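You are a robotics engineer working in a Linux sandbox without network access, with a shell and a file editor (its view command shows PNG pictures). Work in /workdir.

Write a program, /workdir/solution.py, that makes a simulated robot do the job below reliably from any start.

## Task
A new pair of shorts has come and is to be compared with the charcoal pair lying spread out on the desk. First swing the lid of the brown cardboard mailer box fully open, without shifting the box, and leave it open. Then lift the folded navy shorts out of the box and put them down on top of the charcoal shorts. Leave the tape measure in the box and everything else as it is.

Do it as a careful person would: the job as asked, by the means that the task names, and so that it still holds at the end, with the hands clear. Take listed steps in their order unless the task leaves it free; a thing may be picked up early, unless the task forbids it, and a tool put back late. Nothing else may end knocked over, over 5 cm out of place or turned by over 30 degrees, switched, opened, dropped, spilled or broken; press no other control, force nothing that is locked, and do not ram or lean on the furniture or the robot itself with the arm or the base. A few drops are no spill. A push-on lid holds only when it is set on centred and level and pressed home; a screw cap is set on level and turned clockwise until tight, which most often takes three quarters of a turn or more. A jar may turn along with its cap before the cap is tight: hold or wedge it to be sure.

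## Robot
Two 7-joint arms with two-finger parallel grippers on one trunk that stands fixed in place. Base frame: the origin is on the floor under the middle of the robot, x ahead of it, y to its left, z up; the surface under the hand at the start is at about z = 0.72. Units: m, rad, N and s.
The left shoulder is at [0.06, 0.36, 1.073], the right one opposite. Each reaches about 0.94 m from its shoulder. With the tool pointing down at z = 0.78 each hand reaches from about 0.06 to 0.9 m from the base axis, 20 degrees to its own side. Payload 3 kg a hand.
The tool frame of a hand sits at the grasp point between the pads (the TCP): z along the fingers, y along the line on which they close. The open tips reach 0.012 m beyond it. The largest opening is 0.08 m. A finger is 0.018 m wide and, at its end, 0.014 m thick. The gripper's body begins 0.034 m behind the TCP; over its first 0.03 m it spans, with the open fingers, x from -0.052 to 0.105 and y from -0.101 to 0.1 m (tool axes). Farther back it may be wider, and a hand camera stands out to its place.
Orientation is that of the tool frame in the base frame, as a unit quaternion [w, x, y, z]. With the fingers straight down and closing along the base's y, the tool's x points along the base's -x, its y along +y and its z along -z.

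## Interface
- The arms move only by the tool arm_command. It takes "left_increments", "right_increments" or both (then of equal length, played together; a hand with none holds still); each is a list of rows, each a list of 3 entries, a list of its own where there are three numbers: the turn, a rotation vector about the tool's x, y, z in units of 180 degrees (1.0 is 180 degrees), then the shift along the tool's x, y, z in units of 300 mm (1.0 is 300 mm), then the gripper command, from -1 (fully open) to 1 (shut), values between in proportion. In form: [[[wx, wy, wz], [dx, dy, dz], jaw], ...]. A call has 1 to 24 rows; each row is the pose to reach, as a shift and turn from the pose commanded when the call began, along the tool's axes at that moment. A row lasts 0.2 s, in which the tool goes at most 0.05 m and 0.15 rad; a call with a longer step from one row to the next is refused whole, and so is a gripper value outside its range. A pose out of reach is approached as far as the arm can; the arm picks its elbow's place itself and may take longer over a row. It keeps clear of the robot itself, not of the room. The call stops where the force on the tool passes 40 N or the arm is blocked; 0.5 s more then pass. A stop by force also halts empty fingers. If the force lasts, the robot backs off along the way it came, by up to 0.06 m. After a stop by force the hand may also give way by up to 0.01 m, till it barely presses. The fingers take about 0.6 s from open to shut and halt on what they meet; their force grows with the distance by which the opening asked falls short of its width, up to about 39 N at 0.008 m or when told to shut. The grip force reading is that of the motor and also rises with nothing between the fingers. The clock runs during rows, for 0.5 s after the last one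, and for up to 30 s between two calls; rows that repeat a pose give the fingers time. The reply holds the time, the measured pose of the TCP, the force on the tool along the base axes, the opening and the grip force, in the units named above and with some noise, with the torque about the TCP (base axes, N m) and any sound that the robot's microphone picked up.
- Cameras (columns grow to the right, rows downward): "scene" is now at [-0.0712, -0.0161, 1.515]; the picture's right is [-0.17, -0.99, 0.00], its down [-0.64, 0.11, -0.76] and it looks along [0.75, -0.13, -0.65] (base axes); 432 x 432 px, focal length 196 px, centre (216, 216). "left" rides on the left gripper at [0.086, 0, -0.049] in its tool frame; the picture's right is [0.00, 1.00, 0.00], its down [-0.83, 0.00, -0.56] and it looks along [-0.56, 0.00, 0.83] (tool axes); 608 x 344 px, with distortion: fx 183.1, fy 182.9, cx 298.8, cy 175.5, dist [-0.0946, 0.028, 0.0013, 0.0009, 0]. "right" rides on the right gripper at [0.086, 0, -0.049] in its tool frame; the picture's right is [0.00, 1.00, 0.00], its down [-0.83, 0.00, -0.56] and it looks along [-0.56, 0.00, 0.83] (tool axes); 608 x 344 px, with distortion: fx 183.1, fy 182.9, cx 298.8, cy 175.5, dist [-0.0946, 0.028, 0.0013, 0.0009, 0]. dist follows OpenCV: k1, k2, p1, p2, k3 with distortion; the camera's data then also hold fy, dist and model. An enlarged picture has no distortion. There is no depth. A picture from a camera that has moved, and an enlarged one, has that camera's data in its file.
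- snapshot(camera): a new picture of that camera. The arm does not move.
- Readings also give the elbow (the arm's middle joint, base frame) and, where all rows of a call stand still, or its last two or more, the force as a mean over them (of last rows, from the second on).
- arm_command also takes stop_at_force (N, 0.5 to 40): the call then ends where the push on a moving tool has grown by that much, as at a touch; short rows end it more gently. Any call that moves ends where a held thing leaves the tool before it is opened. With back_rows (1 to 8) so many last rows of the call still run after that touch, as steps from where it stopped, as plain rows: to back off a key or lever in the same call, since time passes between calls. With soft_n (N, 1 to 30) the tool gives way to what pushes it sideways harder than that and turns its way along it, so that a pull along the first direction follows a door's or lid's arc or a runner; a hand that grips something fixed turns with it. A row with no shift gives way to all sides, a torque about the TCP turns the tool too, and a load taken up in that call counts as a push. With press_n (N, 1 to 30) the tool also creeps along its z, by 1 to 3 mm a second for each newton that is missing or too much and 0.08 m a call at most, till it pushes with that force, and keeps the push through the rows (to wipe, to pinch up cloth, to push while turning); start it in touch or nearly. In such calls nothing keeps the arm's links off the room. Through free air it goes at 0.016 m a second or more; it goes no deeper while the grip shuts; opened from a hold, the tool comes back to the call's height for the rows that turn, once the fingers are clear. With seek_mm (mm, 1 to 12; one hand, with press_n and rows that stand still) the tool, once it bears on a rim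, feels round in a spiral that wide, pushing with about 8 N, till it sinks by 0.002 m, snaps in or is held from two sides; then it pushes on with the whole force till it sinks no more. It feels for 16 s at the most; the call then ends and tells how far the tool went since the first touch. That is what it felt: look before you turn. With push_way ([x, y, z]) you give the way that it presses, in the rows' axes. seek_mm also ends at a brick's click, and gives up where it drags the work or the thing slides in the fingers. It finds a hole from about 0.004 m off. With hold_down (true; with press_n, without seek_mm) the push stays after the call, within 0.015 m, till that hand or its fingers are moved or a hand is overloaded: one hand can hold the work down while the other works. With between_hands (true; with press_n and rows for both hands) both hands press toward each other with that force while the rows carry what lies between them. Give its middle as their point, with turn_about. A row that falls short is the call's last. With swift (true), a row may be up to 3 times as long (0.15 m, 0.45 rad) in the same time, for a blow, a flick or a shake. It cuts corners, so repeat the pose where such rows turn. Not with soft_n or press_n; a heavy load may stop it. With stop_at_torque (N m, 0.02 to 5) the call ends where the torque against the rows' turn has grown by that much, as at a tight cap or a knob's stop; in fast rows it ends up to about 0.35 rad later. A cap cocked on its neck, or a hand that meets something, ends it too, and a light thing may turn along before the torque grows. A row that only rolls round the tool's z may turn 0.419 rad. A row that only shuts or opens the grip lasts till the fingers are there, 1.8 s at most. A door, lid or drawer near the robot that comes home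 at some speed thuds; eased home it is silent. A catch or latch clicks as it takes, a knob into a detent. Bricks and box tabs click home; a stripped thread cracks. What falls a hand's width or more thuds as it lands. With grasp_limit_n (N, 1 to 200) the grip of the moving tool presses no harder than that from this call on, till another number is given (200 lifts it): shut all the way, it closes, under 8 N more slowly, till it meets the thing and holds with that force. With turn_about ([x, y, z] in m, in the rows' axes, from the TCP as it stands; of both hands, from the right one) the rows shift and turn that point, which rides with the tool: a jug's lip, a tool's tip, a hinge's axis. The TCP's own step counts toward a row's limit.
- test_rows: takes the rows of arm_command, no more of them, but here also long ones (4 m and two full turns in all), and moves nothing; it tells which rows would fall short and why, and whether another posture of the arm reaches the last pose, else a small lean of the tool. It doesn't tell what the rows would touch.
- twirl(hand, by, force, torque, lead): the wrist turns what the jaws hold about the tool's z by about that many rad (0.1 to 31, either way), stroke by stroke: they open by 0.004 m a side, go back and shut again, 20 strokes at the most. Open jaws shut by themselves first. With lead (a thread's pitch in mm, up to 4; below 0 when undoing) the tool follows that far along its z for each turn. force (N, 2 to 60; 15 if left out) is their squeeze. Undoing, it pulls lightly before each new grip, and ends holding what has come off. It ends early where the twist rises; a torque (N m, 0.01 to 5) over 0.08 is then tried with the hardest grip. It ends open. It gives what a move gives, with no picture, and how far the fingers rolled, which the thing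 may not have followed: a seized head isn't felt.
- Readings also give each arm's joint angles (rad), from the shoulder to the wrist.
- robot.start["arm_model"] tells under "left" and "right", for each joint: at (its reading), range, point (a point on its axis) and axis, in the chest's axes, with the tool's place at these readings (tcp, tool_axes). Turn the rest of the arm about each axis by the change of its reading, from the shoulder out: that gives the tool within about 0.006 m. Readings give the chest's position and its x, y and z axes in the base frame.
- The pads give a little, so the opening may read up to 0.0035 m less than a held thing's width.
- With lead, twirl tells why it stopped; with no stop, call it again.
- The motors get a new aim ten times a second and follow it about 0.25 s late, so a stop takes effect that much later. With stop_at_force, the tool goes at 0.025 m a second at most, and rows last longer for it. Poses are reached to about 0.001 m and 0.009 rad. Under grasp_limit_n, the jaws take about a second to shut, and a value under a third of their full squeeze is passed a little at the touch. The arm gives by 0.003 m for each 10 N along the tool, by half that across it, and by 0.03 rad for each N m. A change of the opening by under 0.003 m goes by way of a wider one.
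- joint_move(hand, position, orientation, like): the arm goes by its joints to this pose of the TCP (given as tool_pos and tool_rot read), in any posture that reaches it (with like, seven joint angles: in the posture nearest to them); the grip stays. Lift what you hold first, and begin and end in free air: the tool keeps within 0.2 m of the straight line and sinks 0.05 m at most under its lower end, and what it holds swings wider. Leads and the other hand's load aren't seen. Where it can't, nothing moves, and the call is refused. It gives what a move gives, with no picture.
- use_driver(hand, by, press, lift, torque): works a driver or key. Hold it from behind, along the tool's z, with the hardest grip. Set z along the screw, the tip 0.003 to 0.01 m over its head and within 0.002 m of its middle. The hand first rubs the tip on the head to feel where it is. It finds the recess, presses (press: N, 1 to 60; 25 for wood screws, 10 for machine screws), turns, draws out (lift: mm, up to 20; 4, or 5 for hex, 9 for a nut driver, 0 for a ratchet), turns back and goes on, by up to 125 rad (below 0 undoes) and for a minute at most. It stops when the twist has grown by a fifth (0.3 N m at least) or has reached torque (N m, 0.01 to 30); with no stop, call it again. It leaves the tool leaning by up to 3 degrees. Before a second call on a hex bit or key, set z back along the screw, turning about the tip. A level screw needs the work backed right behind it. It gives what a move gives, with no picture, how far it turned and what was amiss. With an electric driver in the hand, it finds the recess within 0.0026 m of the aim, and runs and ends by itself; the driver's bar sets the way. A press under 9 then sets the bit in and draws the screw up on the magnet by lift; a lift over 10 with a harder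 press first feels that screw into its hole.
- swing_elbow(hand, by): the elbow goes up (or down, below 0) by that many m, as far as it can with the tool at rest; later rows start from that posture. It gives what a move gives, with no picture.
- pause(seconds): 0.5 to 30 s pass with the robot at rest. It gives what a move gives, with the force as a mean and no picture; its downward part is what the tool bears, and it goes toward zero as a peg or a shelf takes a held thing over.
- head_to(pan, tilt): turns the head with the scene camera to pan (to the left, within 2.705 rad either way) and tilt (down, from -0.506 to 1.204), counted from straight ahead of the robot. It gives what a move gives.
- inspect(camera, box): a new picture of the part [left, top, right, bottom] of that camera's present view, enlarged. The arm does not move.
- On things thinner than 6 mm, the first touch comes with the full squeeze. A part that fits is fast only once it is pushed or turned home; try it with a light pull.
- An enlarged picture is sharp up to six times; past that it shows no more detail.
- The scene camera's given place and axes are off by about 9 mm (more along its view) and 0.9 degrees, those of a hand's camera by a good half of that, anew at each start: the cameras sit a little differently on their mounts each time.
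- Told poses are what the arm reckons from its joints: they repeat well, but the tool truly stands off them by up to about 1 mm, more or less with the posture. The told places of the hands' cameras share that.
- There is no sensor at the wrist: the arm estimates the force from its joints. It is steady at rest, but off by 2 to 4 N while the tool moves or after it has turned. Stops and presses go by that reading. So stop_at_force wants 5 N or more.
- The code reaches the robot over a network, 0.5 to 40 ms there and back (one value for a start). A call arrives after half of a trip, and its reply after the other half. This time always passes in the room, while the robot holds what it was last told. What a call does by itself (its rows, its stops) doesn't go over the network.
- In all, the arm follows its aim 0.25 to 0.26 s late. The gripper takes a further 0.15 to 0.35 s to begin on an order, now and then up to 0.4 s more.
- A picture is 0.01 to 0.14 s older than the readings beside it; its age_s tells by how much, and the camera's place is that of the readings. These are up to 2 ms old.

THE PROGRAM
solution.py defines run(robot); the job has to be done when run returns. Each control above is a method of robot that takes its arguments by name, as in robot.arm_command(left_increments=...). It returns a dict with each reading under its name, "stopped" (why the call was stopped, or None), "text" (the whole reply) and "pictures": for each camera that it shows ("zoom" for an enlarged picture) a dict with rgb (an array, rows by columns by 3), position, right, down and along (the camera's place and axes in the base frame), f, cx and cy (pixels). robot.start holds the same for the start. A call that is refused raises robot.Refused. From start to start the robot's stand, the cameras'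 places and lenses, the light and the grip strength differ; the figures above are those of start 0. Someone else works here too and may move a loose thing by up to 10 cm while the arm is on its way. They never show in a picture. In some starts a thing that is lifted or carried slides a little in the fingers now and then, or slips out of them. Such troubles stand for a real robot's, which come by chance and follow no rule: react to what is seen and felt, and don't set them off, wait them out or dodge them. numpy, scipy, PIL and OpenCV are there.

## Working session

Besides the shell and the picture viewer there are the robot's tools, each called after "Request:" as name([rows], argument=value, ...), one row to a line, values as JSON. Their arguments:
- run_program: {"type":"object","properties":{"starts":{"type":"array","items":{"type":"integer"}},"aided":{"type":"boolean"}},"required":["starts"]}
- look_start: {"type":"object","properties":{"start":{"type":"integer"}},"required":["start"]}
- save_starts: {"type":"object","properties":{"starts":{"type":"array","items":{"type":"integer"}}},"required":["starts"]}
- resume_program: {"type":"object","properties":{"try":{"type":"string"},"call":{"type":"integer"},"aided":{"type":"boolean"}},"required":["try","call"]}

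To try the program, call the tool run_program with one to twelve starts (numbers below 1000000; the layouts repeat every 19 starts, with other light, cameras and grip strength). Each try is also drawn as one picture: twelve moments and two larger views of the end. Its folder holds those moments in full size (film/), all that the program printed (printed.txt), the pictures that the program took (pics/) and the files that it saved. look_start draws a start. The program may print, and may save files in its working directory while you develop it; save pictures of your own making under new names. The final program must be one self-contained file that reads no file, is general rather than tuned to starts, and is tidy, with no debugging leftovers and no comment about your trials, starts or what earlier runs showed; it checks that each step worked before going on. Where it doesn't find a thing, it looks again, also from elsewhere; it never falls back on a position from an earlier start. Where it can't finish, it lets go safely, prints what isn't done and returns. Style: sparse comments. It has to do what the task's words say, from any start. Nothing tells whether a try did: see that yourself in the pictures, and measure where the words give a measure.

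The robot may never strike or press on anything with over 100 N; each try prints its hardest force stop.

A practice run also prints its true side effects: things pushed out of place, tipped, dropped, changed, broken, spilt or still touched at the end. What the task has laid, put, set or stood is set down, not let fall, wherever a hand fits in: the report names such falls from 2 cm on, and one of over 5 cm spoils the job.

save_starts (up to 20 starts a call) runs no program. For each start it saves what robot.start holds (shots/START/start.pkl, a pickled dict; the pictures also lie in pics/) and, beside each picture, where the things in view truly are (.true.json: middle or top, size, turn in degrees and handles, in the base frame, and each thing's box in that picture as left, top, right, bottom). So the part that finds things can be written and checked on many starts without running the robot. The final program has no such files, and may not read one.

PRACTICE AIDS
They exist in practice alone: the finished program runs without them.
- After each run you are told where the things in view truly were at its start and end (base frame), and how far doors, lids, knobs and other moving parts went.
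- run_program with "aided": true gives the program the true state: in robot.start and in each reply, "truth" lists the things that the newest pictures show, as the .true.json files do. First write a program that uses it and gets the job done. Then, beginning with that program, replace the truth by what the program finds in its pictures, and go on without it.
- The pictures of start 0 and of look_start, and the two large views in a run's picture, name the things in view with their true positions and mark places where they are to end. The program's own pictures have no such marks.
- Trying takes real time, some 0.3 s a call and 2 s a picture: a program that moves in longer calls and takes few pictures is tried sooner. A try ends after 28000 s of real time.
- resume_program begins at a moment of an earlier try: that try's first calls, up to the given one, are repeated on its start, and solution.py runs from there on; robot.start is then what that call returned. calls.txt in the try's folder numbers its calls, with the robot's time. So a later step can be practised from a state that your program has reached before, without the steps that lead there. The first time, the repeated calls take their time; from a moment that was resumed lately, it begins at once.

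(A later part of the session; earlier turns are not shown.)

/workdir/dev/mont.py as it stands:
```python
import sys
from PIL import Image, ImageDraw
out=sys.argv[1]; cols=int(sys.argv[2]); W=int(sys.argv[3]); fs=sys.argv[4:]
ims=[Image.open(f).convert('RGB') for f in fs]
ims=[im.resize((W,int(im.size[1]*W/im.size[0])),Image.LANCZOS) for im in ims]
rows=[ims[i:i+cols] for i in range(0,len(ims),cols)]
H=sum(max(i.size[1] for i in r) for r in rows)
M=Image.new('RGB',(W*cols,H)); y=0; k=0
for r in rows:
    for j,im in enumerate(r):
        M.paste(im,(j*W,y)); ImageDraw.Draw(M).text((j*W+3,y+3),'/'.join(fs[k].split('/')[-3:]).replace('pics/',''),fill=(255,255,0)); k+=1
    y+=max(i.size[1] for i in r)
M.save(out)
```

Request:
run_program(starts=[1,2,3,4,5,6,7,8], aided=true)

```text
start 1: the program ran to its end; ended at 19 s after 18 calls; force stops 0; side effects: mailer lid is still touched; picture: runs/014_start1/film.png
truly, at the start (base frame, m): mailer lid middle [0.577, 0.0, 0.812], turned to -0.0 degrees (shut 0.0, open 112.0); charcoal shorts middle [0.688, -0.583, 0.723], its own corners (two of the hem, then the upper outer ends) [[0.445, -0.898, 0.722], [0.622, -0.406, 0.726], [0.925, -0.381, 0.722], [0.925, -0.78, 0.724]], the middle of its top edge [0.924, -0.58, 0.729], 100% lying open
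truly, at the end (base frame, m): mailer lid middle [0.582, 0.0, 0.85], turned to 11.5 degrees (shut 0.0, open 112.0); navy shorts middle [0.603, 0.015, 0.734], its own corners (two of the hem, then the upper outer ends) [[0.493, 0.194, 0.726], [0.492, 0.184, 0.731], [0.484, 0.065, 0.738], [0.49, 0.074, 0.74]], the middle of its top edge [0.495, -0.125, 0.737], 30% lying open; charcoal shorts middle [0.688, -0.583, 0.723], its own corners (two of the hem, then the upper outer ends) [[0.445, -0.898, 0.722], [0.622, -0.406, 0.726], [0.925, -0.381, 0.722], [0.925, -0.78, 0.724]], the middle of its top edge [0.924, -0.58, 0.729], 100% lying open; mailer box middle [0.601, 0.0, 0.767], turned -90.0 degrees; tape measure middle [0.461, -0.16, 0.757], turned -90.0 degrees; return card middle [0.855, 0.06, 0.72], its own corners [[0.814, 0.121, 0.72], [0.82, -0.006, 0.72], [0.896, -0.002, 0.72], [0.89, 0.125, 0.72]], 100% lying open
truly, parts that move: mailer lid turns from 0 (shut) to 112 (open) degrees: -0 at the start, -0 to 11.5 on the way, 11.5 at the end
.6, 0.0, 0.767] -90.0 0
v3: t=10.4 left p=[0.3703 0.0197 1.0206] z=[ 0.87 -0.   -0.5 ] y=[-0.5   0.   -0.87] F=[2.3, -0.9, -1.9] gap=0.0799 gf=0.0 stop=None q=[1.098, -0.274, -0.054, 2.674, -1.564, 0.857, -2.459]
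    lid -0.0 [0.77, 0.0, 0.815]
     charcoal shorts [0.688, -0.583, 0.723] top 0.743 open 1.0 [[0.925, -0.78, 0.724], [0.925, -0.381, 0.722], [0.59, -0.278, 0.731], [0.445, -0.898, 0.722]]
     mailer box [0.6, 0.0, 0.767] -90.0 0
v4: t=11.7 left p=[0.379  0.0207 0.89  ] z=[ 0.86  0.   -0.5 ] y=[-0.5  -0.   -0.86] F=[2.4, -1.1, -1.8] gap=0.0799 gf=0.1 stop=None q=[1.065, 0.11, -0.031, 2.609, -1.827, 0.876, -2.044]
    lid -0.0 [0.77, 0.0, 0.815]
     charcoal shorts [0.688, -0.583, 0.723] top 0.743 open 1.0 [[0.925, -0.78, 0.724], [0.925, -0.381, 0.722], [0.59, -0.278, 0.731], [0.445, -0.898, 0.722]]
     mailer box [0.6, 0.0, 0.767] -90.0 0
v5: t=13.2 left p=[0.3891 0.0196 0.7976] z=[ 0.86  0.   -0.5 ] y=[-0.5   0.   -0.86] F=[2.3, -1.0, -2.1] gap=0.0799 gf=0.1 stop=None q=[1.093, 0.415, -0.065, 2.491, -1.97, 0.915, -1.81]
    lid -0.0 [0.77, 0.0, 0.815]
     charcoal shorts [0.688, -0.583, 0.723] top 0.743 open 1.0 [[0.925, -0.78, 0.724], [0.925, -0.381, 0.722], [0.59, -0.278, 0.731], [0.445, -0.898, 0.722]]
     mailer box [0.6, 0.0, 0.767] -90.0 0
v6: t=14.5 left p=[0.4276 0.021  0.7972] z=[ 0.86 -0.   -0.5 ] y=[-0.5   0.   -0.86] F=[2.8, -1.0, -2.1] gap=0.0799 gf=0.1 stop=None q=[1.04, 0.447, -0.099, 2.428, -2.039, 0.866, -1.827]
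    lid -0.0 [0.77, 0.0, 0.815]
     charcoal shorts [0.688, -0.583, 0.723] top 0.743 open 1.0 [[0.925, -0.78, 0.724], [0.925, -0.381, 0.722], [0.59, -0.278, 0.731], [0.445, -0.898, 0.722]]
     mailer box [0.6, 0.0, 0.767] -90.0 0
v7: t=16.1 left p=[0.4398 0.0196 0.798 ] z=[ 0.87  0.   -0.5 ] y=[-0.5   0.   -0.87] F=[2.8, -1.4, -2.3] gap=0.0799 gf=0.0 stop=None q=[1.03, 0.459, -0.108, 2.403, -2.047, 0.86, -1.838]
v8: t=17.8 left p=[0.4395 0.0204 0.8402] z=[ 0.86 -0.   -0.5 ] y=[-0.5  -0.   -0.86] F=[1.9, -1.8, -3.3] gap=0.0799 gf=0.2 stop=None q=[1.021, 0.328, -0.115, 2.456, -2.012, 0.822, -1.923]
v9: t=19.1 left p=[0.4394 0.0193 0.8711] z=[ 0.86 -0.   -0.5 ] y=[-0.5  -0.   -0.86] F=[2.8, -0.8, -3.6] gap=0.0799 gf=0.2 stop=None q=[1.018, 0.239, -0.119, 2.484, -1.97, 0.803, -2.002]
    lid 11.5 [0.771, -0.001, 0.815]
     charcoal shorts [0.688, -0.583, 0.723] top 0.743 open 1.0 [[0.925, -0.78, 0.724], [0.925, -0.381, 0.722], [0.59, -0.278, 0.731], [0.445, -0.898, 0.722]]
     mailer box [0.601, 0.0, 0.767] -90.0 0

start 2: the program ran to its end; ended at 19 s after 18 calls; force stops 0; side effects: mailer lid is still touched; picture: runs/014_start2/film.png
truly, at the start (base frame, m): mailer lid middle [0.577, 0.05, 0.812], turned to -0.0 degrees (shut 0.0, open 112.0); charcoal shorts middle [0.689, -0.533, 0.723], its own corners (two of the hem, then the upper outer ends) [[0.445, -0.848, 0.722], [0.622, -0.356, 0.726], [0.925, -0.331, 0.722], [0.925, -0.73, 0.724]], the middle of its top edge [0.924, -0.53, 0.729], 100% lying open
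truly, at the end (base frame, m): mailer lid middle [0.582, 0.05, 0.85], turned to 11.5 degrees (shut 0.0, open 112.0); navy shorts middle [0.604, 0.065, 0.734], its own corners (two of the hem, then the upper outer ends) [[0.493, 0.244, 0.726], [0.493, 0.234, 0.731], [0.485, 0.115, 0.738], [0.49, 0.124, 0.74]], the middle of its top edge [0.495, -0.075, 0.737], 30% lying open; charcoal shorts middle [0.689, -0.533, 0.723], its own corners (two of the hem, then the upper outer ends) [[0.445, -0.848, 0.722], [0.622, -0.356, 0.726], [0.925, -0.331, 0.722], [0.925, -0.73, 0.724]], the middle of its top edge [0.924, -0.53, 0.729], 100% lying open; mailer box middle [0.602, 0.049, 0.767], turned -90.0 degrees; tape measure middle [0.461, -0.11, 0.757], turned -90.0 degrees; return card middle [0.855, 0.11, 0.72], its own corners [[0.814, 0.171, 0.72], [0.82, 0.044, 0.72], [0.896, 0.048, 0.72], [0.89, 0.175, 0.72]], 100% lying open
truly, parts that move: mailer lid turns from 0 (shut) to 112 (open) degrees: -0 at the start, -0 to 11.5 on the way, 11.5 at the end
05, 0.767] -90.0 0
v3: t=10.1 left p=[0.3696 0.07   1.0203] z=[ 0.86  0.   -0.5 ] y=[-0.5   0.   -0.86] F=[-4.1, -1.1, 2.2] gap=0.0801 gf=0.1 stop=None q=[0.62, -0.433, 0.311, 2.803, -1.557, 0.654, -2.475]
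    lid -0.0 [0.77, 0.05, 0.815]
     charcoal shorts [0.689, -0.533, 0.723] top 0.743 open 1.0 [[0.925, -0.73, 0.724], [0.925, -0.331, 0.722], [0.59, -0.228, 0.731], [0.445, -0.848, 0.722]]
     mailer box [0.6, 0.05, 0.767] -90.0 0
v4: t=11.5 left p=[0.3798 0.0696 0.8902] z=[ 0.87 -0.   -0.5 ] y=[-0.5   0.   -0.87] F=[-4.6, 0.8, 4.0] gap=0.0801 gf=0.0 stop=None q=[0.576, 0.024, 0.377, 2.73, -1.946, 0.869, -1.993]
    lid -0.0 [0.77, 0.05, 0.815]
     charcoal shorts [0.689, -0.533, 0.723] top 0.743 open 1.0 [[0.925, -0.73, 0.724], [0.925, -0.331, 0.722], [0.59, -0.228, 0.731], [0.445, -0.848, 0.722]]
     mailer box [0.6, 0.05, 0.767] -90.0 0
v5: t=13.1 left p=[0.3905 0.0701 0.7973] z=[ 0.87 -0.   -0.5 ] y=[-0.5   0.   -0.87] F=[-4.7, -0.6, 3.3] gap=0.0801 gf=0.0 stop=None q=[0.588, 0.379, 0.342, 2.62, -2.128, 1.058, -1.805]
    lid -0.0 [0.77, 0.05, 0.815]
     charcoal shorts [0.689, -0.533, 0.723] top 0.743 open 1.0 [[0.925, -0.73, 0.724], [0.925, -0.331, 0.722], [0.59, -0.228, 0.731], [0.445, -0.848, 0.722]]
     mailer box [0.6, 0.05, 0.767] -90.0 0
v6: t=14.4 left p=[0.4278 0.0708 0.798 ] z=[ 0.87 -0.   -0.5 ] y=[-0.5   0.   -0.87] F=[-4.6, -0.9, 4.0] gap=0.0801 gf=0.1 stop=None q=[0.548, 0.401, 0.297, 2.557, -2.194, 1.007, -1.836]
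    lid -0.0 [0.77, 0.05, 0.815]
     charcoal shorts [0.689, -0.533, 0.723] top 0.743 open 1.0 [[0.925, -0.73, 0.724], [0.925, -0.331, 0.722], [0.59, -0.228, 0.731], [0.445, -0.848, 0.722]]
     mailer box [0.6, 0.05, 0.767] -90.0 0
v7: t=15.8 left p=[0.439  0.0695 0.7978] z=[ 0.87  0.   -0.5 ] y=[-0.5  -0.   -0.87] F=[-4.1, -0.7, 4.9] gap=0.0801 gf=0.1 stop=None q=[0.541, 0.415, 0.286, 2.532, -2.203, 1.004, -1.843]
v8: t=17.5 left p=[0.4397 0.07   0.8404] z=[ 0.87  0.   -0.5 ] y=[-0.5  -0.   -0.87] F=[-4.1, -0.9, 1.8] gap=0.0801 gf=0.1 stop=None q=[0.527, 0.272, 0.295, 2.574, -2.143, 0.918, -1.918]
v9: t=18.8 left p=[0.4396 0.07   0.8709] z=[ 0.87 -0.   -0.5 ] y=[-0.5   0.   -0.87] F=[-6.1, -1.0, 2.5] gap=0.0801 gf=0.1 stop=None q=[0.517, 0.171, 0.295, 2.602, -2.107, 0.852, -1.977]
    lid 11.5 [0.772, 0.049, 0.815]
     charcoal shorts [0.689, -0.533, 0.723] top 0.743 open 1.0 [[0.925, -0.73, 0.724], [0.925, -0.331, 0.722], [0.59, -0.228, 0.731], [0.445, -0.848, 0.722]]
     mailer box [0.602, 0.049, 0.767] -90.0 0

start 3: the program ran to its end; ended at 19 s after 18 calls; force stops 0; side effects: mailer lid is still touched; picture: runs/014_start3/film.png
truly, at the start (base frame, m): mailer lid middle [0.627, 0.05, 0.812], turned to -0.0 degrees (shut 0.0, open 112.0); charcoal shorts middle [0.739, -0.533, 0.723], its own corners (two of the hem, then the upper outer ends) [[0.495, -0.848, 0.722], [0.672, -0.356, 0.726], [0.975, -0.331, 0.722], [0.975, -0.73, 0.724]], the middle of its top edge [0.974, -0.53, 0.729], 100% lying open
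truly, at the end (base frame, m): mailer lid middle [0.633, 0.05, 0.85], turned to 11.4 degrees (shut 0.0, open 112.0); navy shorts middle [0.654, 0.066, 0.734], its own corners (two of the hem, then the upper outer ends) [[0.544, 0.244, 0.726], [0.544, 0.235, 0.731], [0.535, 0.116, 0.738], [0.541, 0.125, 0.74]], the middle of its top edge [0.546, -0.074, 0.737], 30% lying open; charcoal shorts middle [0.739, -0.533, 0.723], its own corners (two of the hem, then the upper outer ends) [[0.495, -0.848, 0.722], [0.672, -0.356, 0.726], [0.975, -0.331, 0.722], [0.975, -0.73, 0.724]], the middle of its top edge [0.974, -0.53, 0.729], 100% lying open; mailer box middle [0.652, 0.05, 0.767], turned -90.0 degrees; tape measure middle [0.511, -0.109, 0.757], turned -90.0 degrees; wide desk drawer middle [0.434, 0.045, 0.614], slid to 0.0 (shut 0.0, open 0.328); return card middle [0.905, 0.11, 0.72], its own corners [[0.864, 0.171, 0.72], [0.87, 0.044, 0.72], [0.946, 0.048, 0.72], [0.94, 0.175, 0.72]], 100% lying open
truly, parts that move: mailer lid turns from 0 (shut) to 112 (open) degrees: -0 at the start, -0 to 11.4 on the way, 11.4 at the end; wide desk drawer slides from 0 (shut) to 328 (open) mm: 0 at the start, 0 to 0 on the way, 0 at the end
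05, 0.767] -90.0 0
v3: t=10.3 left p=[0.4196 0.0699 1.02  ] z=[ 0.87  0.   -0.5 ] y=[-0.5   0.   -0.87] F=[0.6, 2.8, -3.3] gap=0.0799 gf=0.0 stop=None q=[0.431, -0.325, 0.368, 2.698, -1.688, 0.59, -2.435]
    lid -0.0 [0.82, 0.05, 0.815]
     charcoal shorts [0.739, -0.533, 0.723] top 0.743 open 1.0 [[0.975, -0.73, 0.724], [0.975, -0.331, 0.722], [0.64, -0.228, 0.731], [0.495, -0.848, 0.722]]
     mailer box [0.65, 0.05, 0.767] -90.0 0
v4: t=11.7 left p=[0.4293 0.0694 0.8909] z=[ 0.87 -0.   -0.5 ] y=[-0.5   0.   -0.87] F=[0.2, 1.9, -2.7] gap=0.0799 gf=0.0 stop=None q=[0.421, 0.096, 0.412, 2.637, -2.054, 0.838, -2.019]
    lid -0.0 [0.82, 0.05, 0.815]
     charcoal shorts [0.739, -0.533, 0.723] top 0.743 open 1.0 [[0.975, -0.73, 0.724], [0.975, -0.331, 0.722], [0.64, -0.228, 0.731], [0.495, -0.848, 0.722]]
     mailer box [0.65, 0.05, 0.767] -90.0 0
v5: t=13.2 left p=[0.4389 0.0694 0.7969] z=[ 0.87 -0.01 -0.5 ] y=[-0.5  -0.   -0.87] F=[-0.9, 0.7, -1.5] gap=0.0799 gf=0.0 stop=None q=[0.445, 0.428, 0.372, 2.536, -2.227, 1.025, -1.855]
    lid -0.0 [0.82, 0.05, 0.815]
     charcoal shorts [0.739, -0.533, 0.723] top 0.743 open 1.0 [[0.975, -0.73, 0.724], [0.975, -0.331, 0.722], [0.64, -0.228, 0.731], [0.495, -0.848, 0.722]]
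     mailer box [0.65, 0.05, 0.767] -90.0 0
v6: t=14.5 left p=[0.4781 0.0715 0.7978] z=[ 0.86  0.   -0.51] y=[-0.51  0.   -0.86] F=[-1.8, 2.5, -3.6] gap=0.0799 gf=0.2 stop=None q=[0.41, 0.456, 0.33, 2.456, -2.271, 0.962, -1.906]
    lid -0.0 [0.82, 0.05, 0.815]
     charcoal shorts [0.739, -0.533, 0.723] top 0.743 open 1.0 [[0.975, -0.73, 0.724], [0.975, -0.331, 0.722], [0.64, -0.228, 0.731], [0.495, -0.848, 0.722]]
     mailer box [0.65, 0.05, 0.767] -90.0 0
v7: t=15.9 left p=[0.4892 0.0687 0.7975] z=[ 0.87  0.01 -0.5 ] y=[-0.5  -0.   -0.87] F=[-2.7, 2.1, -1.4] gap=0.0799 gf=0.0 stop=None q=[0.408, 0.473, 0.321, 2.426, -2.272, 0.962, -1.915]
v8: t=17.6 left p=[0.4894 0.0705 0.8412] z=[ 0.87 -0.   -0.5 ] y=[-0.5   0.   -0.87] F=[0.2, 1.9, -3.2] gap=0.0799 gf=0.2 stop=None q=[0.394, 0.337, 0.328, 2.473, -2.234, 0.881, -1.965]
v9: t=18.7 left p=[0.4895 0.0702 0.8706] z=[ 0.87  0.   -0.5 ] y=[-0.5   0.   -0.87] F=[-0.8, 2.4, -4.1] gap=0.0799 gf=0.1 stop=None q=[0.387, 0.25, 0.332, 2.492, -2.175, 0.827, -2.019]
    lid 11.4 [0.822, 0.049, 0.815]
     charcoal shorts [0.739, -0.533, 0.723] top 0.743 open 1.0 [[0.975, -0.73, 0.724], [0.975, -0.331, 0.722], [0.64, -0.228, 0.731], [0.495, -0.848, 0.722]]
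     mailer box [0.652, 0.05, 0.767] -90.0 0

start 4: the program ran to its end; ended at 19 s after 18 calls; force stops 0; side effects: mailer lid is still touched; picture: runs/014_start4/film.png
truly, at the start (base frame, m): mailer lid middle [0.577, 0.0, 0.812], turned to -0.0 degrees (shut 0.0, open 112.0); charcoal shorts middle [0.688, -0.583, 0.723], its own corners (two of the hem, then the upper outer ends) [[0.445, -0.898, 0.722], [0.622, -0.406, 0.726], [0.925, -0.381, 0.722], [0.925, -0.78, 0.724]], the middle of its top edge [0.924, -0.58, 0.729], 100% lying open
truly, at the end (base frame, m): mailer lid middle [0.583, -0.001, 0.85], turned to 11.3 degrees (shut 0.0, open 112.0); navy shorts middle [0.604, 0.015, 0.734], its own corners (two of the hem, then the upper outer ends) [[0.494, 0.193, 0.726], [0.494, 0.184, 0.731], [0.486, 0.065, 0.738], [0.491, 0.074, 0.74]], the middle of its top edge [0.496, -0.125, 0.737], 30% lying open; charcoal shorts middle [0.688, -0.583, 0.723], its own corners (two of the hem, then the upper outer ends) [[0.445, -0.898, 0.722], [0.622, -0.406, 0.726], [0.925, -0.381, 0.722], [0.925, -0.78, 0.724]], the middle of its top edge [0.924, -0.58, 0.729], 100% lying open; mailer box middle [0.603, -0.001, 0.767], turned -90.0 degrees; tape measure middle [0.462, -0.16, 0.757], turned -90.0 degrees; return card middle [0.855, 0.06, 0.72], its own corners [[0.814, 0.121, 0.72], [0.82, -0.006, 0.72], [0.896, -0.002, 0.72], [0.89, 0.125, 0.72]], 100% lying open
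truly, parts that move: mailer lid turns from 0 (shut) to 112 (open) degrees: -0 at the start, -0 to 11.3 on the way, 11.3 at the end
ler box [0.6, 0.0, 0.767] -90.0 0
v3: t=10.4 left p=[0.3701 0.02   1.0196] z=[ 0.87 -0.   -0.5 ] y=[-0.5   0.01 -0.87] F=[1.8, -3.3, 0.0] gap=0.08 gf=0.1 stop=None q=[1.066, -0.272, -0.026, 2.676, -1.562, 0.846, -2.463]
    lid -0.0 [0.77, 0.0, 0.815]
     charcoal shorts [0.688, -0.583, 0.723] top 0.743 open 1.0 [[0.925, -0.78, 0.724], [0.925, -0.381, 0.722], [0.59, -0.278, 0.731], [0.445, -0.898, 0.722]]
     mailer box [0.6, 0.0, 0.767] -90.0 0
v4: t=11.8 left p=[0.3793 0.02   0.8912] z=[ 0.87  0.   -0.5 ] y=[-0.5  -0.01 -0.87] F=[1.7, -3.7, 0.4] gap=0.08 gf=0.0 stop=None q=[1.037, 0.108, -0.002, 2.609, -1.831, 0.883, -2.042]
    lid -0.0 [0.77, 0.0, 0.815]
     charcoal shorts [0.688, -0.583, 0.723] top 0.743 open 1.0 [[0.925, -0.78, 0.724], [0.925, -0.381, 0.722], [0.59, -0.278, 0.731], [0.445, -0.898, 0.722]]
     mailer box [0.6, 0.0, 0.767] -90.0 0
v5: t=13.3 left p=[0.3894 0.0201 0.7976] z=[ 0.87  0.   -0.5 ] y=[-0.5  -0.01 -0.87] F=[2.3, -3.8, 0.4] gap=0.08 gf=0.1 stop=None q=[1.091, 0.415, -0.061, 2.491, -1.969, 0.922, -1.806]
    lid -0.0 [0.77, 0.0, 0.815]
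     charcoal shorts [0.688, -0.583, 0.723] top 0.743 open 1.0 [[0.925, -0.78, 0.724], [0.925, -0.381, 0.722], [0.59, -0.278, 0.731], [0.445, -0.898, 0.722]]
     mailer box [0.6, 0.0, 0.767] -90.0 0
v6: t=14.6 left p=[0.4273 0.0198 0.7974] z=[ 0.86  0.01 -0.51] y=[-0.51  0.   -0.86] F=[2.1, -3.1, 1.2] gap=0.08 gf=0.0 stop=None q=[1.04, 0.447, -0.098, 2.423, -2.019, 0.866, -1.845]
    lid -0.0 [0.77, 0.0, 0.815]
     charcoal shorts [0.688, -0.583, 0.723] top 0.743 open 1.0 [[0.925, -0.78, 0.724], [0.925, -0.381, 0.722], [0.59, -0.278, 0.731], [0.445, -0.898, 0.722]]
     mailer box [0.6, 0.0, 0.767] -90.0 0
v7: t=16.2 left p=[0.4396 0.0199 0.7972] z=[ 0.87 -0.   -0.5 ] y=[-0.5   0.   -0.87] F=[-0.6, -3.7, 0.9] gap=0.08 gf=0.0 stop=None q=[1.023, 0.457, -0.106, 2.403, -2.061, 0.852, -1.829]
v8: t=17.9 left p=[0.4399 0.0197 0.8407] z=[ 0.87 -0.01 -0.5 ] y=[-0.5   0.   -0.87] F=[0.5, -3.7, 0.1] gap=0.08 gf=0.0 stop=None q=[1.019, 0.328, -0.115, 2.454, -2.016, 0.822, -1.927]
v9: t=19.0 left p=[0.4395 0.0204 0.871 ] z=[ 0.87  0.   -0.5 ] y=[-0.5  -0.   -0.87] F=[1.7, -3.5, -2.0] gap=0.08 gf=0.1 stop=None q=[1.016, 0.239, -0.117, 2.484, -1.963, 0.806, -2.005]
    lid 11.3 [0.773, -0.002, 0.815]
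     charcoal shorts [0.688, -0.583, 0.723] top 0.743 open 1.0 [[0.925, -0.78, 0.724], [0.925, -0.381, 0.722], [0.59, -0.278, 0.731], [0.445, -0.898, 0.722]]
     mailer box [0.603, -0.001, 0.767] -90.0 0

start 5: the program ran to its end; ended at 20 s after 18 calls; force stops 0; side effects: mailer lid is still touched; picture: runs/014_start5/film.png
truly, at the start (base frame, m): mailer lid middle [0.577, 0.05, 0.812], turned to -0.0 degrees (shut 0.0, open 112.0); charcoal shorts middle [0.689, -0.533, 0.723], its own corners (two of the hem, then the upper outer ends) [[0.445, -0.848, 0.722], [0.622, -0.356, 0.726], [0.925, -0.331, 0.722], [0.925, -0.729, 0.724]], the middle of its top edge [0.925, -0.53, 0.729], 100% lying open
truly, at the end (base frame, m): mailer lid middle [0.582, 0.05, 0.85], turned to 11.5 degrees (shut 0.0, open 112.0); navy shorts middle [0.603, 0.065, 0.734], its own corners (two of the hem, then the upper outer ends) [[0.492, 0.244, 0.726], [0.492, 0.234, 0.731], [0.484, 0.115, 0.738], [0.49, 0.124, 0.74]], the middle of its top edge [0.495, -0.075, 0.737], 30% lying open; charcoal shorts middle [0.689, -0.533, 0.723], its own corners (two of the hem, then the upper outer ends) [[0.445, -0.848, 0.722], [0.622, -0.356, 0.726], [0.925, -0.331, 0.722], [0.925, -0.729, 0.724]], the middle of its top edge [0.925, -0.53, 0.729], 100% lying open; mailer box middle [0.601, 0.05, 0.767], turned -90.0 degrees; tape measure middle [0.461, -0.11, 0.757], turned -90.0 degrees; return card middle [0.855, 0.11, 0.72], its own corners [[0.814, 0.171, 0.72], [0.82, 0.045, 0.72], [0.896, 0.049, 0.72], [0.89, 0.175, 0.72]], 100% lying open
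truly, parts that move: mailer lid turns from 0 (shut) to 112 (open) degrees: -0 at the start, -0 to 11.5 on the way, 11.5 at the end
0.767] -90.0 0
v3: t=10.9 left p=[0.3702 0.07   1.0202] z=[ 0.87  0.   -0.5 ] y=[-0.5   0.   -0.87] F=[0.5, -2.9, 3.9] gap=0.0799 gf=0.0 stop=None q=[0.635, -0.429, 0.297, 2.801, -1.559, 0.665, -2.478]
    lid -0.0 [0.77, 0.05, 0.815]
     charcoal shorts [0.689, -0.533, 0.723] top 0.743 open 1.0 [[0.925, -0.729, 0.724], [0.925, -0.331, 0.722], [0.59, -0.228, 0.731], [0.445, -0.848, 0.722]]
     mailer box [0.6, 0.05, 0.767] -90.0 0
v4: t=12.3 left p=[0.3788 0.0698 0.8906] z=[ 0.87 -0.   -0.5 ] y=[-0.5  -0.   -0.87] F=[-1.2, -2.6, 2.8] gap=0.0799 gf=0.1 stop=None q=[0.593, 0.023, 0.361, 2.731, -1.946, 0.867, -1.986]
    lid -0.0 [0.77, 0.05, 0.815]
     charcoal shorts [0.689, -0.533, 0.723] top 0.743 open 1.0 [[0.925, -0.729, 0.724], [0.925, -0.331, 0.722], [0.59, -0.228, 0.731], [0.445, -0.848, 0.722]]
     mailer box [0.6, 0.05, 0.767] -90.0 0
v5: t=13.9 left p=[0.3896 0.0703 0.7978] z=[ 0.87 -0.   -0.5 ] y=[-0.5  -0.   -0.87] F=[-0.3, -1.8, 3.0] gap=0.0799 gf=0.0 stop=None q=[0.606, 0.377, 0.33, 2.621, -2.124, 1.056, -1.801]
    lid -0.0 [0.77, 0.05, 0.815]
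     charcoal shorts [0.689, -0.533, 0.723] top 0.743 open 1.0 [[0.925, -0.729, 0.724], [0.925, -0.331, 0.722], [0.59, -0.228, 0.731], [0.445, -0.848, 0.722]]
     mailer box [0.6, 0.05, 0.767] -90.0 0
v6: t=15.3 left p=[0.4281 0.0701 0.7971] z=[ 0.86  0.   -0.51] y=[-0.51  0.   -0.86] F=[-1.3, -1.8, 2.6] gap=0.0799 gf=0.0 stop=None q=[0.56, 0.401, 0.284, 2.552, -2.189, 0.997, -1.84]
    lid -0.0 [0.77, 0.05, 0.815]
     charcoal shorts [0.689, -0.533, 0.723] top 0.743 open 1.0 [[0.925, -0.729, 0.724], [0.925, -0.331, 0.722], [0.59, -0.228, 0.731], [0.445, -0.848, 0.722]]
     mailer box [0.6, 0.05, 0.767] -90.0 0
v7: t=16.6 left p=[0.4392 0.07   0.7981] z=[ 0.87  0.01 -0.5 ] y=[-0.5  -0.   -0.87] F=[-1.0, -2.5, 2.5] gap=0.0799 gf=0.1 stop=None q=[0.553, 0.412, 0.274, 2.529, -2.196, 0.995, -1.847]
v8: t=18.4 left p=[0.4393 0.0691 0.8398] z=[ 0.87 -0.   -0.5 ] y=[-0.5  -0.   -0.87] F=[-1.8, -2.9, 1.3] gap=0.0799 gf=0.0 stop=None q=[0.539, 0.272, 0.281, 2.574, -2.157, 0.913, -1.904]
v9: t=19.7 left p=[0.4396 0.0711 0.871 ] z=[ 0.87 -0.   -0.5 ] y=[-0.5   0.   -0.87] F=[-1.0, -2.7, 2.0] gap=0.0799 gf=0.2 stop=None q=[0.532, 0.169, 0.281, 2.604, -2.105, 0.855, -1.976]
    lid 11.5 [0.771, 0.049, 0.815]
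     charcoal shorts [0.689, -0.533, 0.723] top 0.743 open 1.0 [[0.925, -0.729, 0.724], [0.925, -0.331, 0.722], [0.59, -0.228, 0.731], [0.445, -0.848, 0.722]]
     mailer box [0.601, 0.05, 0.767] -90.0 0

start 6: the program ran to its end; ended at 20 s after 18 calls; force stops 0; side effects: mailer lid is still touched; picture: runs/014_start6/film.png
truly, at the start (base frame, m): mailer lid middle [0.627, 0.05, 0.812], turned to -0.0 degrees (shut 0.0, open 112.0); charcoal shorts middle [0.739, -0.533, 0.723], its own corners (two of the hem, then the upper outer ends) [[0.495, -0.848, 0.722], [0.672, -0.356, 0.726], [0.975, -0.331, 0.722], [0.975, -0.729, 0.724]], the middle of its top edge [0.975, -0.53, 0.729], 100% lying open
truly, at the end (base frame, m): mailer lid middle [0.632, 0.05, 0.85], turned to 11.4 degrees (shut 0.0, open 112.0); navy shorts middle [0.653, 0.065, 0.734], its own corners (two of the hem, then the upper outer ends) [[0.543, 0.244, 0.726], [0.543, 0.234, 0.731], [0.534, 0.116, 0.738], [0.54, 0.124, 0.74]], the middle of its top edge [0.545, -0.074, 0.737], 30% lying open; charcoal shorts middle [0.739, -0.533, 0.723], its own corners (two of the hem, then the upper outer ends) [[0.495, -0.848, 0.722], [0.672, -0.356, 0.726], [0.975, -0.331, 0.722], [0.975, -0.729, 0.724]], the middle of its top edge [0.975, -0.53, 0.729], 100% lying open; mailer box middle [0.652, 0.05, 0.767], turned -90.0 degrees; tape measure middle [0.511, -0.11, 0.757], turned -90.0 degrees; wide desk drawer middle [0.434, 0.046, 0.614], slid to 0.0 (shut 0.0, open 0.328); return card middle [0.905, 0.11, 0.72], its own corners [[0.864, 0.171, 0.72], [0.87, 0.045, 0.72], [0.946, 0.049, 0.72], [0.94, 0.175, 0.72]], 100% lying open
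truly, parts that move: mailer lid turns from 0 (shut) to 112 (open) degrees: -0 at the start, -0 to 11.4 on the way, 11.4 at the end; wide desk drawer slides from 0 (shut) to 328 (open) mm: 0 at the start, 0 to 0 on the way, 0 at the end
.05, 0.767] -90.0 0
v3: t=11.6 left p=[0.4196 0.0699 1.0199] z=[ 0.87  0.   -0.5 ] y=[-0.5   0.   -0.87] F=[0.3, 0.3, 6.7] gap=0.0799 gf=0.0 stop=None q=[0.457, -0.321, 0.344, 2.697, -1.686, 0.597, -2.438]
    lid -0.0 [0.82, 0.05, 0.815]
     charcoal shorts [0.739, -0.533, 0.723] top 0.743 open 1.0 [[0.975, -0.729, 0.724], [0.975, -0.331, 0.722], [0.64, -0.228, 0.731], [0.495, -0.848, 0.722]]
     mailer box [0.65, 0.05, 0.767] -90.0 0
v4: t=13.1 left p=[0.4297 0.0692 0.8908] z=[ 0.87 -0.01 -0.5 ] y=[-0.5  -0.01 -0.87] F=[0.3, 0.6, 7.6] gap=0.0799 gf=0.0 stop=None q=[0.447, 0.096, 0.386, 2.635, -2.054, 0.834, -2.009]
    lid -0.0 [0.82, 0.05, 0.815]
     charcoal shorts [0.739, -0.533, 0.723] top 0.743 open 1.0 [[0.975, -0.729, 0.724], [0.975, -0.331, 0.722], [0.64, -0.228, 0.731], [0.495, -0.848, 0.722]]
     mailer box [0.65, 0.05, 0.767] -90.0 0
v5: t=14.7 left p=[0.4399 0.0704 0.7971] z=[ 0.87  0.   -0.5 ] y=[-0.5   0.   -0.87] F=[0.2, 0.9, 9.4] gap=0.0799 gf=0.2 stop=None q=[0.471, 0.424, 0.349, 2.534, -2.218, 1.023, -1.859]
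    lid -0.0 [0.82, 0.05, 0.815]
     charcoal shorts [0.739, -0.533, 0.723] top 0.743 open 1.0 [[0.975, -0.729, 0.724], [0.975, -0.331, 0.722], [0.64, -0.228, 0.731], [0.495, -0.848, 0.722]]
     mailer box [0.65, 0.05, 0.767] -90.0 0
v6: t=16.1 left p=[0.4782 0.0705 0.7978] z=[ 0.86  0.   -0.51] y=[-0.51  0.   -0.86] F=[-0.1, 0.3, 7.5] gap=0.0799 gf=0.2 stop=None q=[0.435, 0.454, 0.309, 2.452, -2.265, 0.955, -1.901]
    lid -0.0 [0.82, 0.05, 0.815]
     charcoal shorts [0.739, -0.533, 0.723] top 0.743 open 1.0 [[0.975, -0.729, 0.724], [0.975, -0.331, 0.722], [0.64, -0.228, 0.731], [0.495, -0.848, 0.722]]
     mailer box [0.65, 0.05, 0.767] -90.0 0
v7: t=17.4 left p=[0.4891 0.0697 0.7978] z=[ 0.87  0.   -0.5 ] y=[-0.5   0.   -0.87] F=[-0.4, 0.8, 7.4] gap=0.0799 gf=0.0 stop=None q=[0.429, 0.468, 0.298, 2.428, -2.279, 0.953, -1.904]
v8: t=19.2 left p=[0.4891 0.0702 0.8407] z=[ 0.87  0.   -0.5 ] y=[-0.5   0.   -0.87] F=[-0.7, 0.4, 5.8] gap=0.0799 gf=0.0 stop=None q=[0.419, 0.337, 0.305, 2.47, -2.222, 0.876, -1.965]
v9: t=20.3 left p=[0.4897 0.0701 0.8705] z=[ 0.87  0.   -0.5 ] y=[-0.5   0.   -0.87] F=[0.4, 0.1, 5.7] gap=0.0799 gf=0.1 stop=None q=[0.41, 0.248, 0.309, 2.491, -2.176, 0.819, -2.018]
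    lid 11.4 [0.822, 0.049, 0.815]
     charcoal shorts [0.739, -0.533, 0.723] top 0.743 open 1.0 [[0.975, -0.729, 0.724], [0.975, -0.331, 0.722], [0.64, -0.228, 0.731], [0.495, -0.848, 0.722]]
     mailer box [0.652, 0.05, 0.767] -90.0 0

start 7: the program ran to its end; ended at 19 s after 18 calls; force stops 0; side effects: mailer lid is still touched; picture: runs/014_start7/film.png
truly, at the start (base frame, m): mailer lid middle [0.577, 0.0, 0.812], turned to -0.0 degrees (shut 0.0, open 112.0); charcoal shorts middle [0.689, -0.583, 0.723], its own corners (two of the hem, then the upper outer ends) [[0.445, -0.898, 0.722], [0.622, -0.406, 0.726], [0.925, -0.381, 0.722], [0.925, -0.779, 0.724]], the middle of its top edge [0.925, -0.58, 0.729], 100% lying open
truly, at the end (base frame, m): mailer lid middle [0.582, 0.0, 0.85], turned to 11.4 degrees (shut 0.0, open 112.0); navy shorts middle [0.603, 0.015, 0.734], its own corners (two of the hem, then the upper outer ends) [[0.493, 0.194, 0.726], [0.493, 0.184, 0.731], [0.484, 0.065, 0.738], [0.49, 0.074, 0.74]], the middle of its top edge [0.495, -0.125, 0.737], 30% lying open; charcoal shorts middle [0.689, -0.583, 0.723], its own corners (two of the hem, then the upper outer ends) [[0.445, -0.898, 0.722], [0.622, -0.406, 0.726], [0.925, -0.381, 0.722], [0.925, -0.779, 0.724]], the middle of its top edge [0.925, -0.58, 0.729], 100% lying open; mailer box middle [0.602, 0.0, 0.767], turned -90.0 degrees; tape measure middle [0.461, -0.16, 0.757], turned -90.0 degrees; return card middle [0.855, 0.06, 0.72], its own corners [[0.814, 0.121, 0.72], [0.82, -0.005, 0.72], [0.896, -0.001, 0.72], [0.89, 0.125, 0.72]], 100% lying open
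truly, parts that move: mailer lid turns from 0 (shut) to 112 (open) degrees: -0 at the start, -0 to 11.4 on the way, 11.4 at the end
r box [0.6, 0.0, 0.767] -90.0 0
v3: t=10.0 left p=[0.3699 0.0197 1.0197] z=[ 0.87 -0.   -0.5 ] y=[-0.5   0.   -0.87] F=[1.1, 0.4, -0.1] gap=0.08 gf=0.1 stop=None q=[1.101, -0.271, -0.054, 2.674, -1.562, 0.862, -2.461]
    lid -0.0 [0.77, 0.0, 0.815]
     charcoal shorts [0.689, -0.583, 0.723] top 0.743 open 1.0 [[0.925, -0.779, 0.724], [0.925, -0.381, 0.722], [0.59, -0.278, 0.731], [0.445, -0.898, 0.722]]
     mailer box [0.6, 0.0, 0.767] -90.0 0
v4: t=11.4 left p=[0.379  0.0192 0.8909] z=[ 0.87  0.   -0.5 ] y=[-0.5  -0.   -0.87] F=[-0.4, -0.6, -0.8] gap=0.08 gf=0.0 stop=None q=[1.068, 0.108, -0.033, 2.609, -1.827, 0.876, -2.047]
    lid -0.0 [0.77, 0.0, 0.815]
     charcoal shorts [0.689, -0.583, 0.723] top 0.743 open 1.0 [[0.925, -0.779, 0.724], [0.925, -0.381, 0.722], [0.59, -0.278, 0.731], [0.445, -0.898, 0.722]]
     mailer box [0.6, 0.0, 0.767] -90.0 0
v5: t=12.9 left p=[0.3896 0.0201 0.7976] z=[ 0.86  0.   -0.5 ] y=[-0.5  -0.   -0.86] F=[0.1, -0.6, 0.6] gap=0.08 gf=0.0 stop=None q=[1.086, 0.415, -0.058, 2.491, -1.967, 0.918, -1.813]
    lid -0.0 [0.77, 0.0, 0.815]
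     charcoal shorts [0.689, -0.583, 0.723] top 0.743 open 1.0 [[0.925, -0.779, 0.724], [0.925, -0.381, 0.722], [0.59, -0.278, 0.731], [0.445, -0.898, 0.722]]
     mailer box [0.6, 0.0, 0.767] -90.0 0
v6: t=14.2 left p=[0.4279 0.0205 0.7983] z=[ 0.86 -0.01 -0.5 ] y=[-0.5  -0.   -0.86] F=[-0.6, 0.4, 0.1] gap=0.08 gf=0.0 stop=None q=[1.031, 0.443, -0.093, 2.429, -2.047, 0.866, -1.82]
    lid -0.0 [0.77, 0.0, 0.815]
     charcoal shorts [0.689, -0.583, 0.723] top 0.743 open 1.0 [[0.925, -0.779, 0.724], [0.925, -0.381, 0.722], [0.59, -0.278, 0.731], [0.445, -0.898, 0.722]]
     mailer box [0.6, 0.0, 0.767] -90.0 0
v7: t=15.5 left p=[0.4397 0.0196 0.7974] z=[ 0.87 -0.   -0.49] y=[-0.49  0.   -0.87] F=[0.2, 0.1, 0.2] gap=0.08 gf=0.0 stop=None q=[1.023, 0.461, -0.101, 2.403, -2.058, 0.864, -1.831]
v8: t=17.2 left p=[0.4394 0.0202 0.8401] z=[ 0.87  0.   -0.5 ] y=[-0.5   0.   -0.87] F=[0.3, -1.4, -2.8] gap=0.08 gf=0.1 stop=None q=[1.016, 0.33, -0.108, 2.454, -2.002, 0.827, -1.934]
v9: t=18.6 left p=[0.4394 0.0202 0.8713] z=[ 0.87  0.   -0.5 ] y=[-0.5   0.   -0.87] F=[0.9, -0.9, -1.7] gap=0.08 gf=0.1 stop=None q=[1.011, 0.239, -0.112, 2.484, -1.962, 0.808, -2.011]
    lid 11.4 [0.772, -0.001, 0.815]
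     charcoal shorts [0.689, -0.583, 0.723] top 0.743 open 1.0 [[0.925, -0.779, 0.724], [0.925, -0.381, 0.722], [0.59, -0.278, 0.731], [0.445, -0.898, 0.722]]
     mailer box [0.602, 0.0, 0.767] -90.0 0

start 8: the program ran to its end; ended at 19 s after 18 calls; force stops 0; side effects: mailer lid is still touched; picture: runs/014_start8/film.png
truly, at the start (base frame, m): mailer lid middle [0.577, 0.05, 0.812], turned to -0.0 degrees (shut 0.0, open 112.0); charcoal shorts middle [0.689, -0.533, 0.723], its own corners (two of the hem, then the upper outer ends) [[0.445, -0.848, 0.722], [0.622, -0.356, 0.726], [0.925, -0.331, 0.722], [0.925, -0.73, 0.724]], the middle of its top edge [0.924, -0.53, 0.729], 100% lying open
truly, at the end (base frame, m): mailer lid middle [0.582, 0.05, 0.85], turned to 11.3 degrees (shut 0.0, open 112.0); navy shorts middle [0.604, 0.065, 0.734], its own corners (two of the hem, then the upper outer ends) [[0.494, 0.244, 0.726], [0.493, 0.234, 0.731], [0.485, 0.116, 0.738], [0.491, 0.124, 0.74]], the middle of its top edge [0.496, -0.074, 0.737], 30% lying open; charcoal shorts middle [0.689, -0.533, 0.723], its own corners (two of the hem, then the upper outer ends) [[0.445, -0.848, 0.722], [0.622, -0.356, 0.726], [0.925, -0.331, 0.722], [0.925, -0.73, 0.724]], the middle of its top edge [0.924, -0.53, 0.729], 100% lying open; mailer box middle [0.602, 0.05, 0.767], turned -90.0 degrees; tape measure middle [0.461, -0.11, 0.757], turned -90.0 degrees; return card middle [0.855, 0.11, 0.72], its own corners [[0.814, 0.171, 0.72], [0.82, 0.044, 0.72], [0.896, 0.048, 0.72], [0.89, 0.175, 0.72]], 100% lying open
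truly, parts that move: mailer lid turns from 0 (shut) to 112 (open) degrees: -0 at the start, -0 to 11.3 on the way, 11.3 at the end
er box [0.6, 0.05, 0.767] -90.0 0
v3: t=10.0 left p=[0.3705 0.0702 1.0203] z=[ 0.87 -0.   -0.5 ] y=[-0.5   0.   -0.87] F=[-2.0, -3.4, 2.3] gap=0.08 gf=0.0 stop=None q=[0.628, -0.431, 0.3, 2.801, -1.562, 0.656, -2.478]
    lid -0.0 [0.77, 0.05, 0.815]
     charcoal shorts [0.689, -0.533, 0.723] top 0.743 open 1.0 [[0.925, -0.73, 0.724], [0.925, -0.331, 0.722], [0.59, -0.228, 0.731], [0.445, -0.848, 0.722]]
     mailer box [0.6, 0.05, 0.767] -90.0 0
v4: t=11.5 left p=[0.3793 0.0691 0.89  ] z=[ 0.87  0.   -0.5 ] y=[-0.5  -0.   -0.87] F=[-3.4, -2.7, 3.8] gap=0.08 gf=0.1 stop=None q=[0.588, 0.026, 0.367, 2.73, -1.939, 0.871, -1.991]
    lid -0.0 [0.77, 0.05, 0.815]
     charcoal shorts [0.689, -0.533, 0.723] top 0.743 open 1.0 [[0.925, -0.73, 0.724], [0.925, -0.331, 0.722], [0.59, -0.228, 0.731], [0.445, -0.848, 0.722]]
     mailer box [0.6, 0.05, 0.767] -90.0 0
v5: t=13.0 left p=[0.3895 0.0705 0.798 ] z=[ 0.87  0.   -0.5 ] y=[-0.5  -0.   -0.87] F=[-2.9, -3.0, 2.6] gap=0.08 gf=0.2 stop=None q=[0.602, 0.377, 0.335, 2.623, -2.119, 1.058, -1.799]
    lid -0.0 [0.77, 0.05, 0.815]
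     charcoal shorts [0.689, -0.533, 0.723] top 0.743 open 1.0 [[0.925, -0.73, 0.724], [0.925, -0.331, 0.722], [0.59, -0.228, 0.731], [0.445, -0.848, 0.722]]
     mailer box [0.6, 0.05, 0.767] -90.0 0
v6: t=14.3 left p=[0.4281 0.07   0.7977] z=[ 0.86 -0.   -0.51] y=[-0.51  0.   -0.86] F=[-4.3, -3.2, 1.8] gap=0.08 gf=0.1 stop=None q=[0.557, 0.401, 0.288, 2.552, -2.194, 0.997, -1.838]
    lid -0.0 [0.77, 0.05, 0.815]
     charcoal shorts [0.689, -0.533, 0.723] top 0.743 open 1.0 [[0.925, -0.73, 0.724], [0.925, -0.331, 0.722], [0.59, -0.228, 0.731], [0.445, -0.848, 0.722]]
     mailer box [0.6, 0.05, 0.767] -90.0 0
v7: t=15.7 left p=[0.439  0.0699 0.7976] z=[ 0.87 -0.   -0.5 ] y=[-0.5   0.   -0.87] F=[-4.3, -3.0, 1.0] gap=0.08 gf=0.0 stop=None q=[0.55, 0.414, 0.276, 2.532, -2.213, 0.995, -1.84]
v8: t=17.4 left p=[0.4397 0.07   0.8402] z=[ 0.87  0.   -0.5 ] y=[-0.5  -0.   -0.87] F=[-3.7, -3.1, -0.4] gap=0.08 gf=0.0 stop=None q=[0.538, 0.272, 0.284, 2.574, -2.147, 0.916, -1.915]
v9: t=18.7 left p=[0.4396 0.0705 0.8707] z=[ 0.87  0.   -0.5 ] y=[-0.5  -0.   -0.87] F=[-3.1, -3.4, 0.0] gap=0.08 gf=0.1 stop=None q=[0.529, 0.173, 0.286, 2.601, -2.098, 0.859, -1.974]
    lid 11.3 [0.772, 0.049, 0.815]
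     charcoal shorts [0.689, -0.533, 0.723] top 0.743 open 1.0 [[0.925, -0.73, 0.724], [0.925, -0.331, 0.722], [0.59, -0.228, 0.731], [0.445, -0.848, 0.722]]
     mailer box [0.602, 0.05, 0.767] -90.0 0
```

```bash
cd /workdir; ls runs/014_start2/pics; python3 dev/mont.py pics/m.png 2 608 $(ls runs/014_start2/pics/*.png | tail -8)
```

```text
000_left.json
000_left.png
000_right.json
000_right.png
000_scene.json
000_scene.png
002_right.json
002_right.png
004_left.json
004_left.png
007_left.json
007_left.png
009_left.json
009_left.png
011_left.json
011_left.png
014_left.json
014_left.png
016_left.json
016_left.png
021_left.json
021_left.png
```

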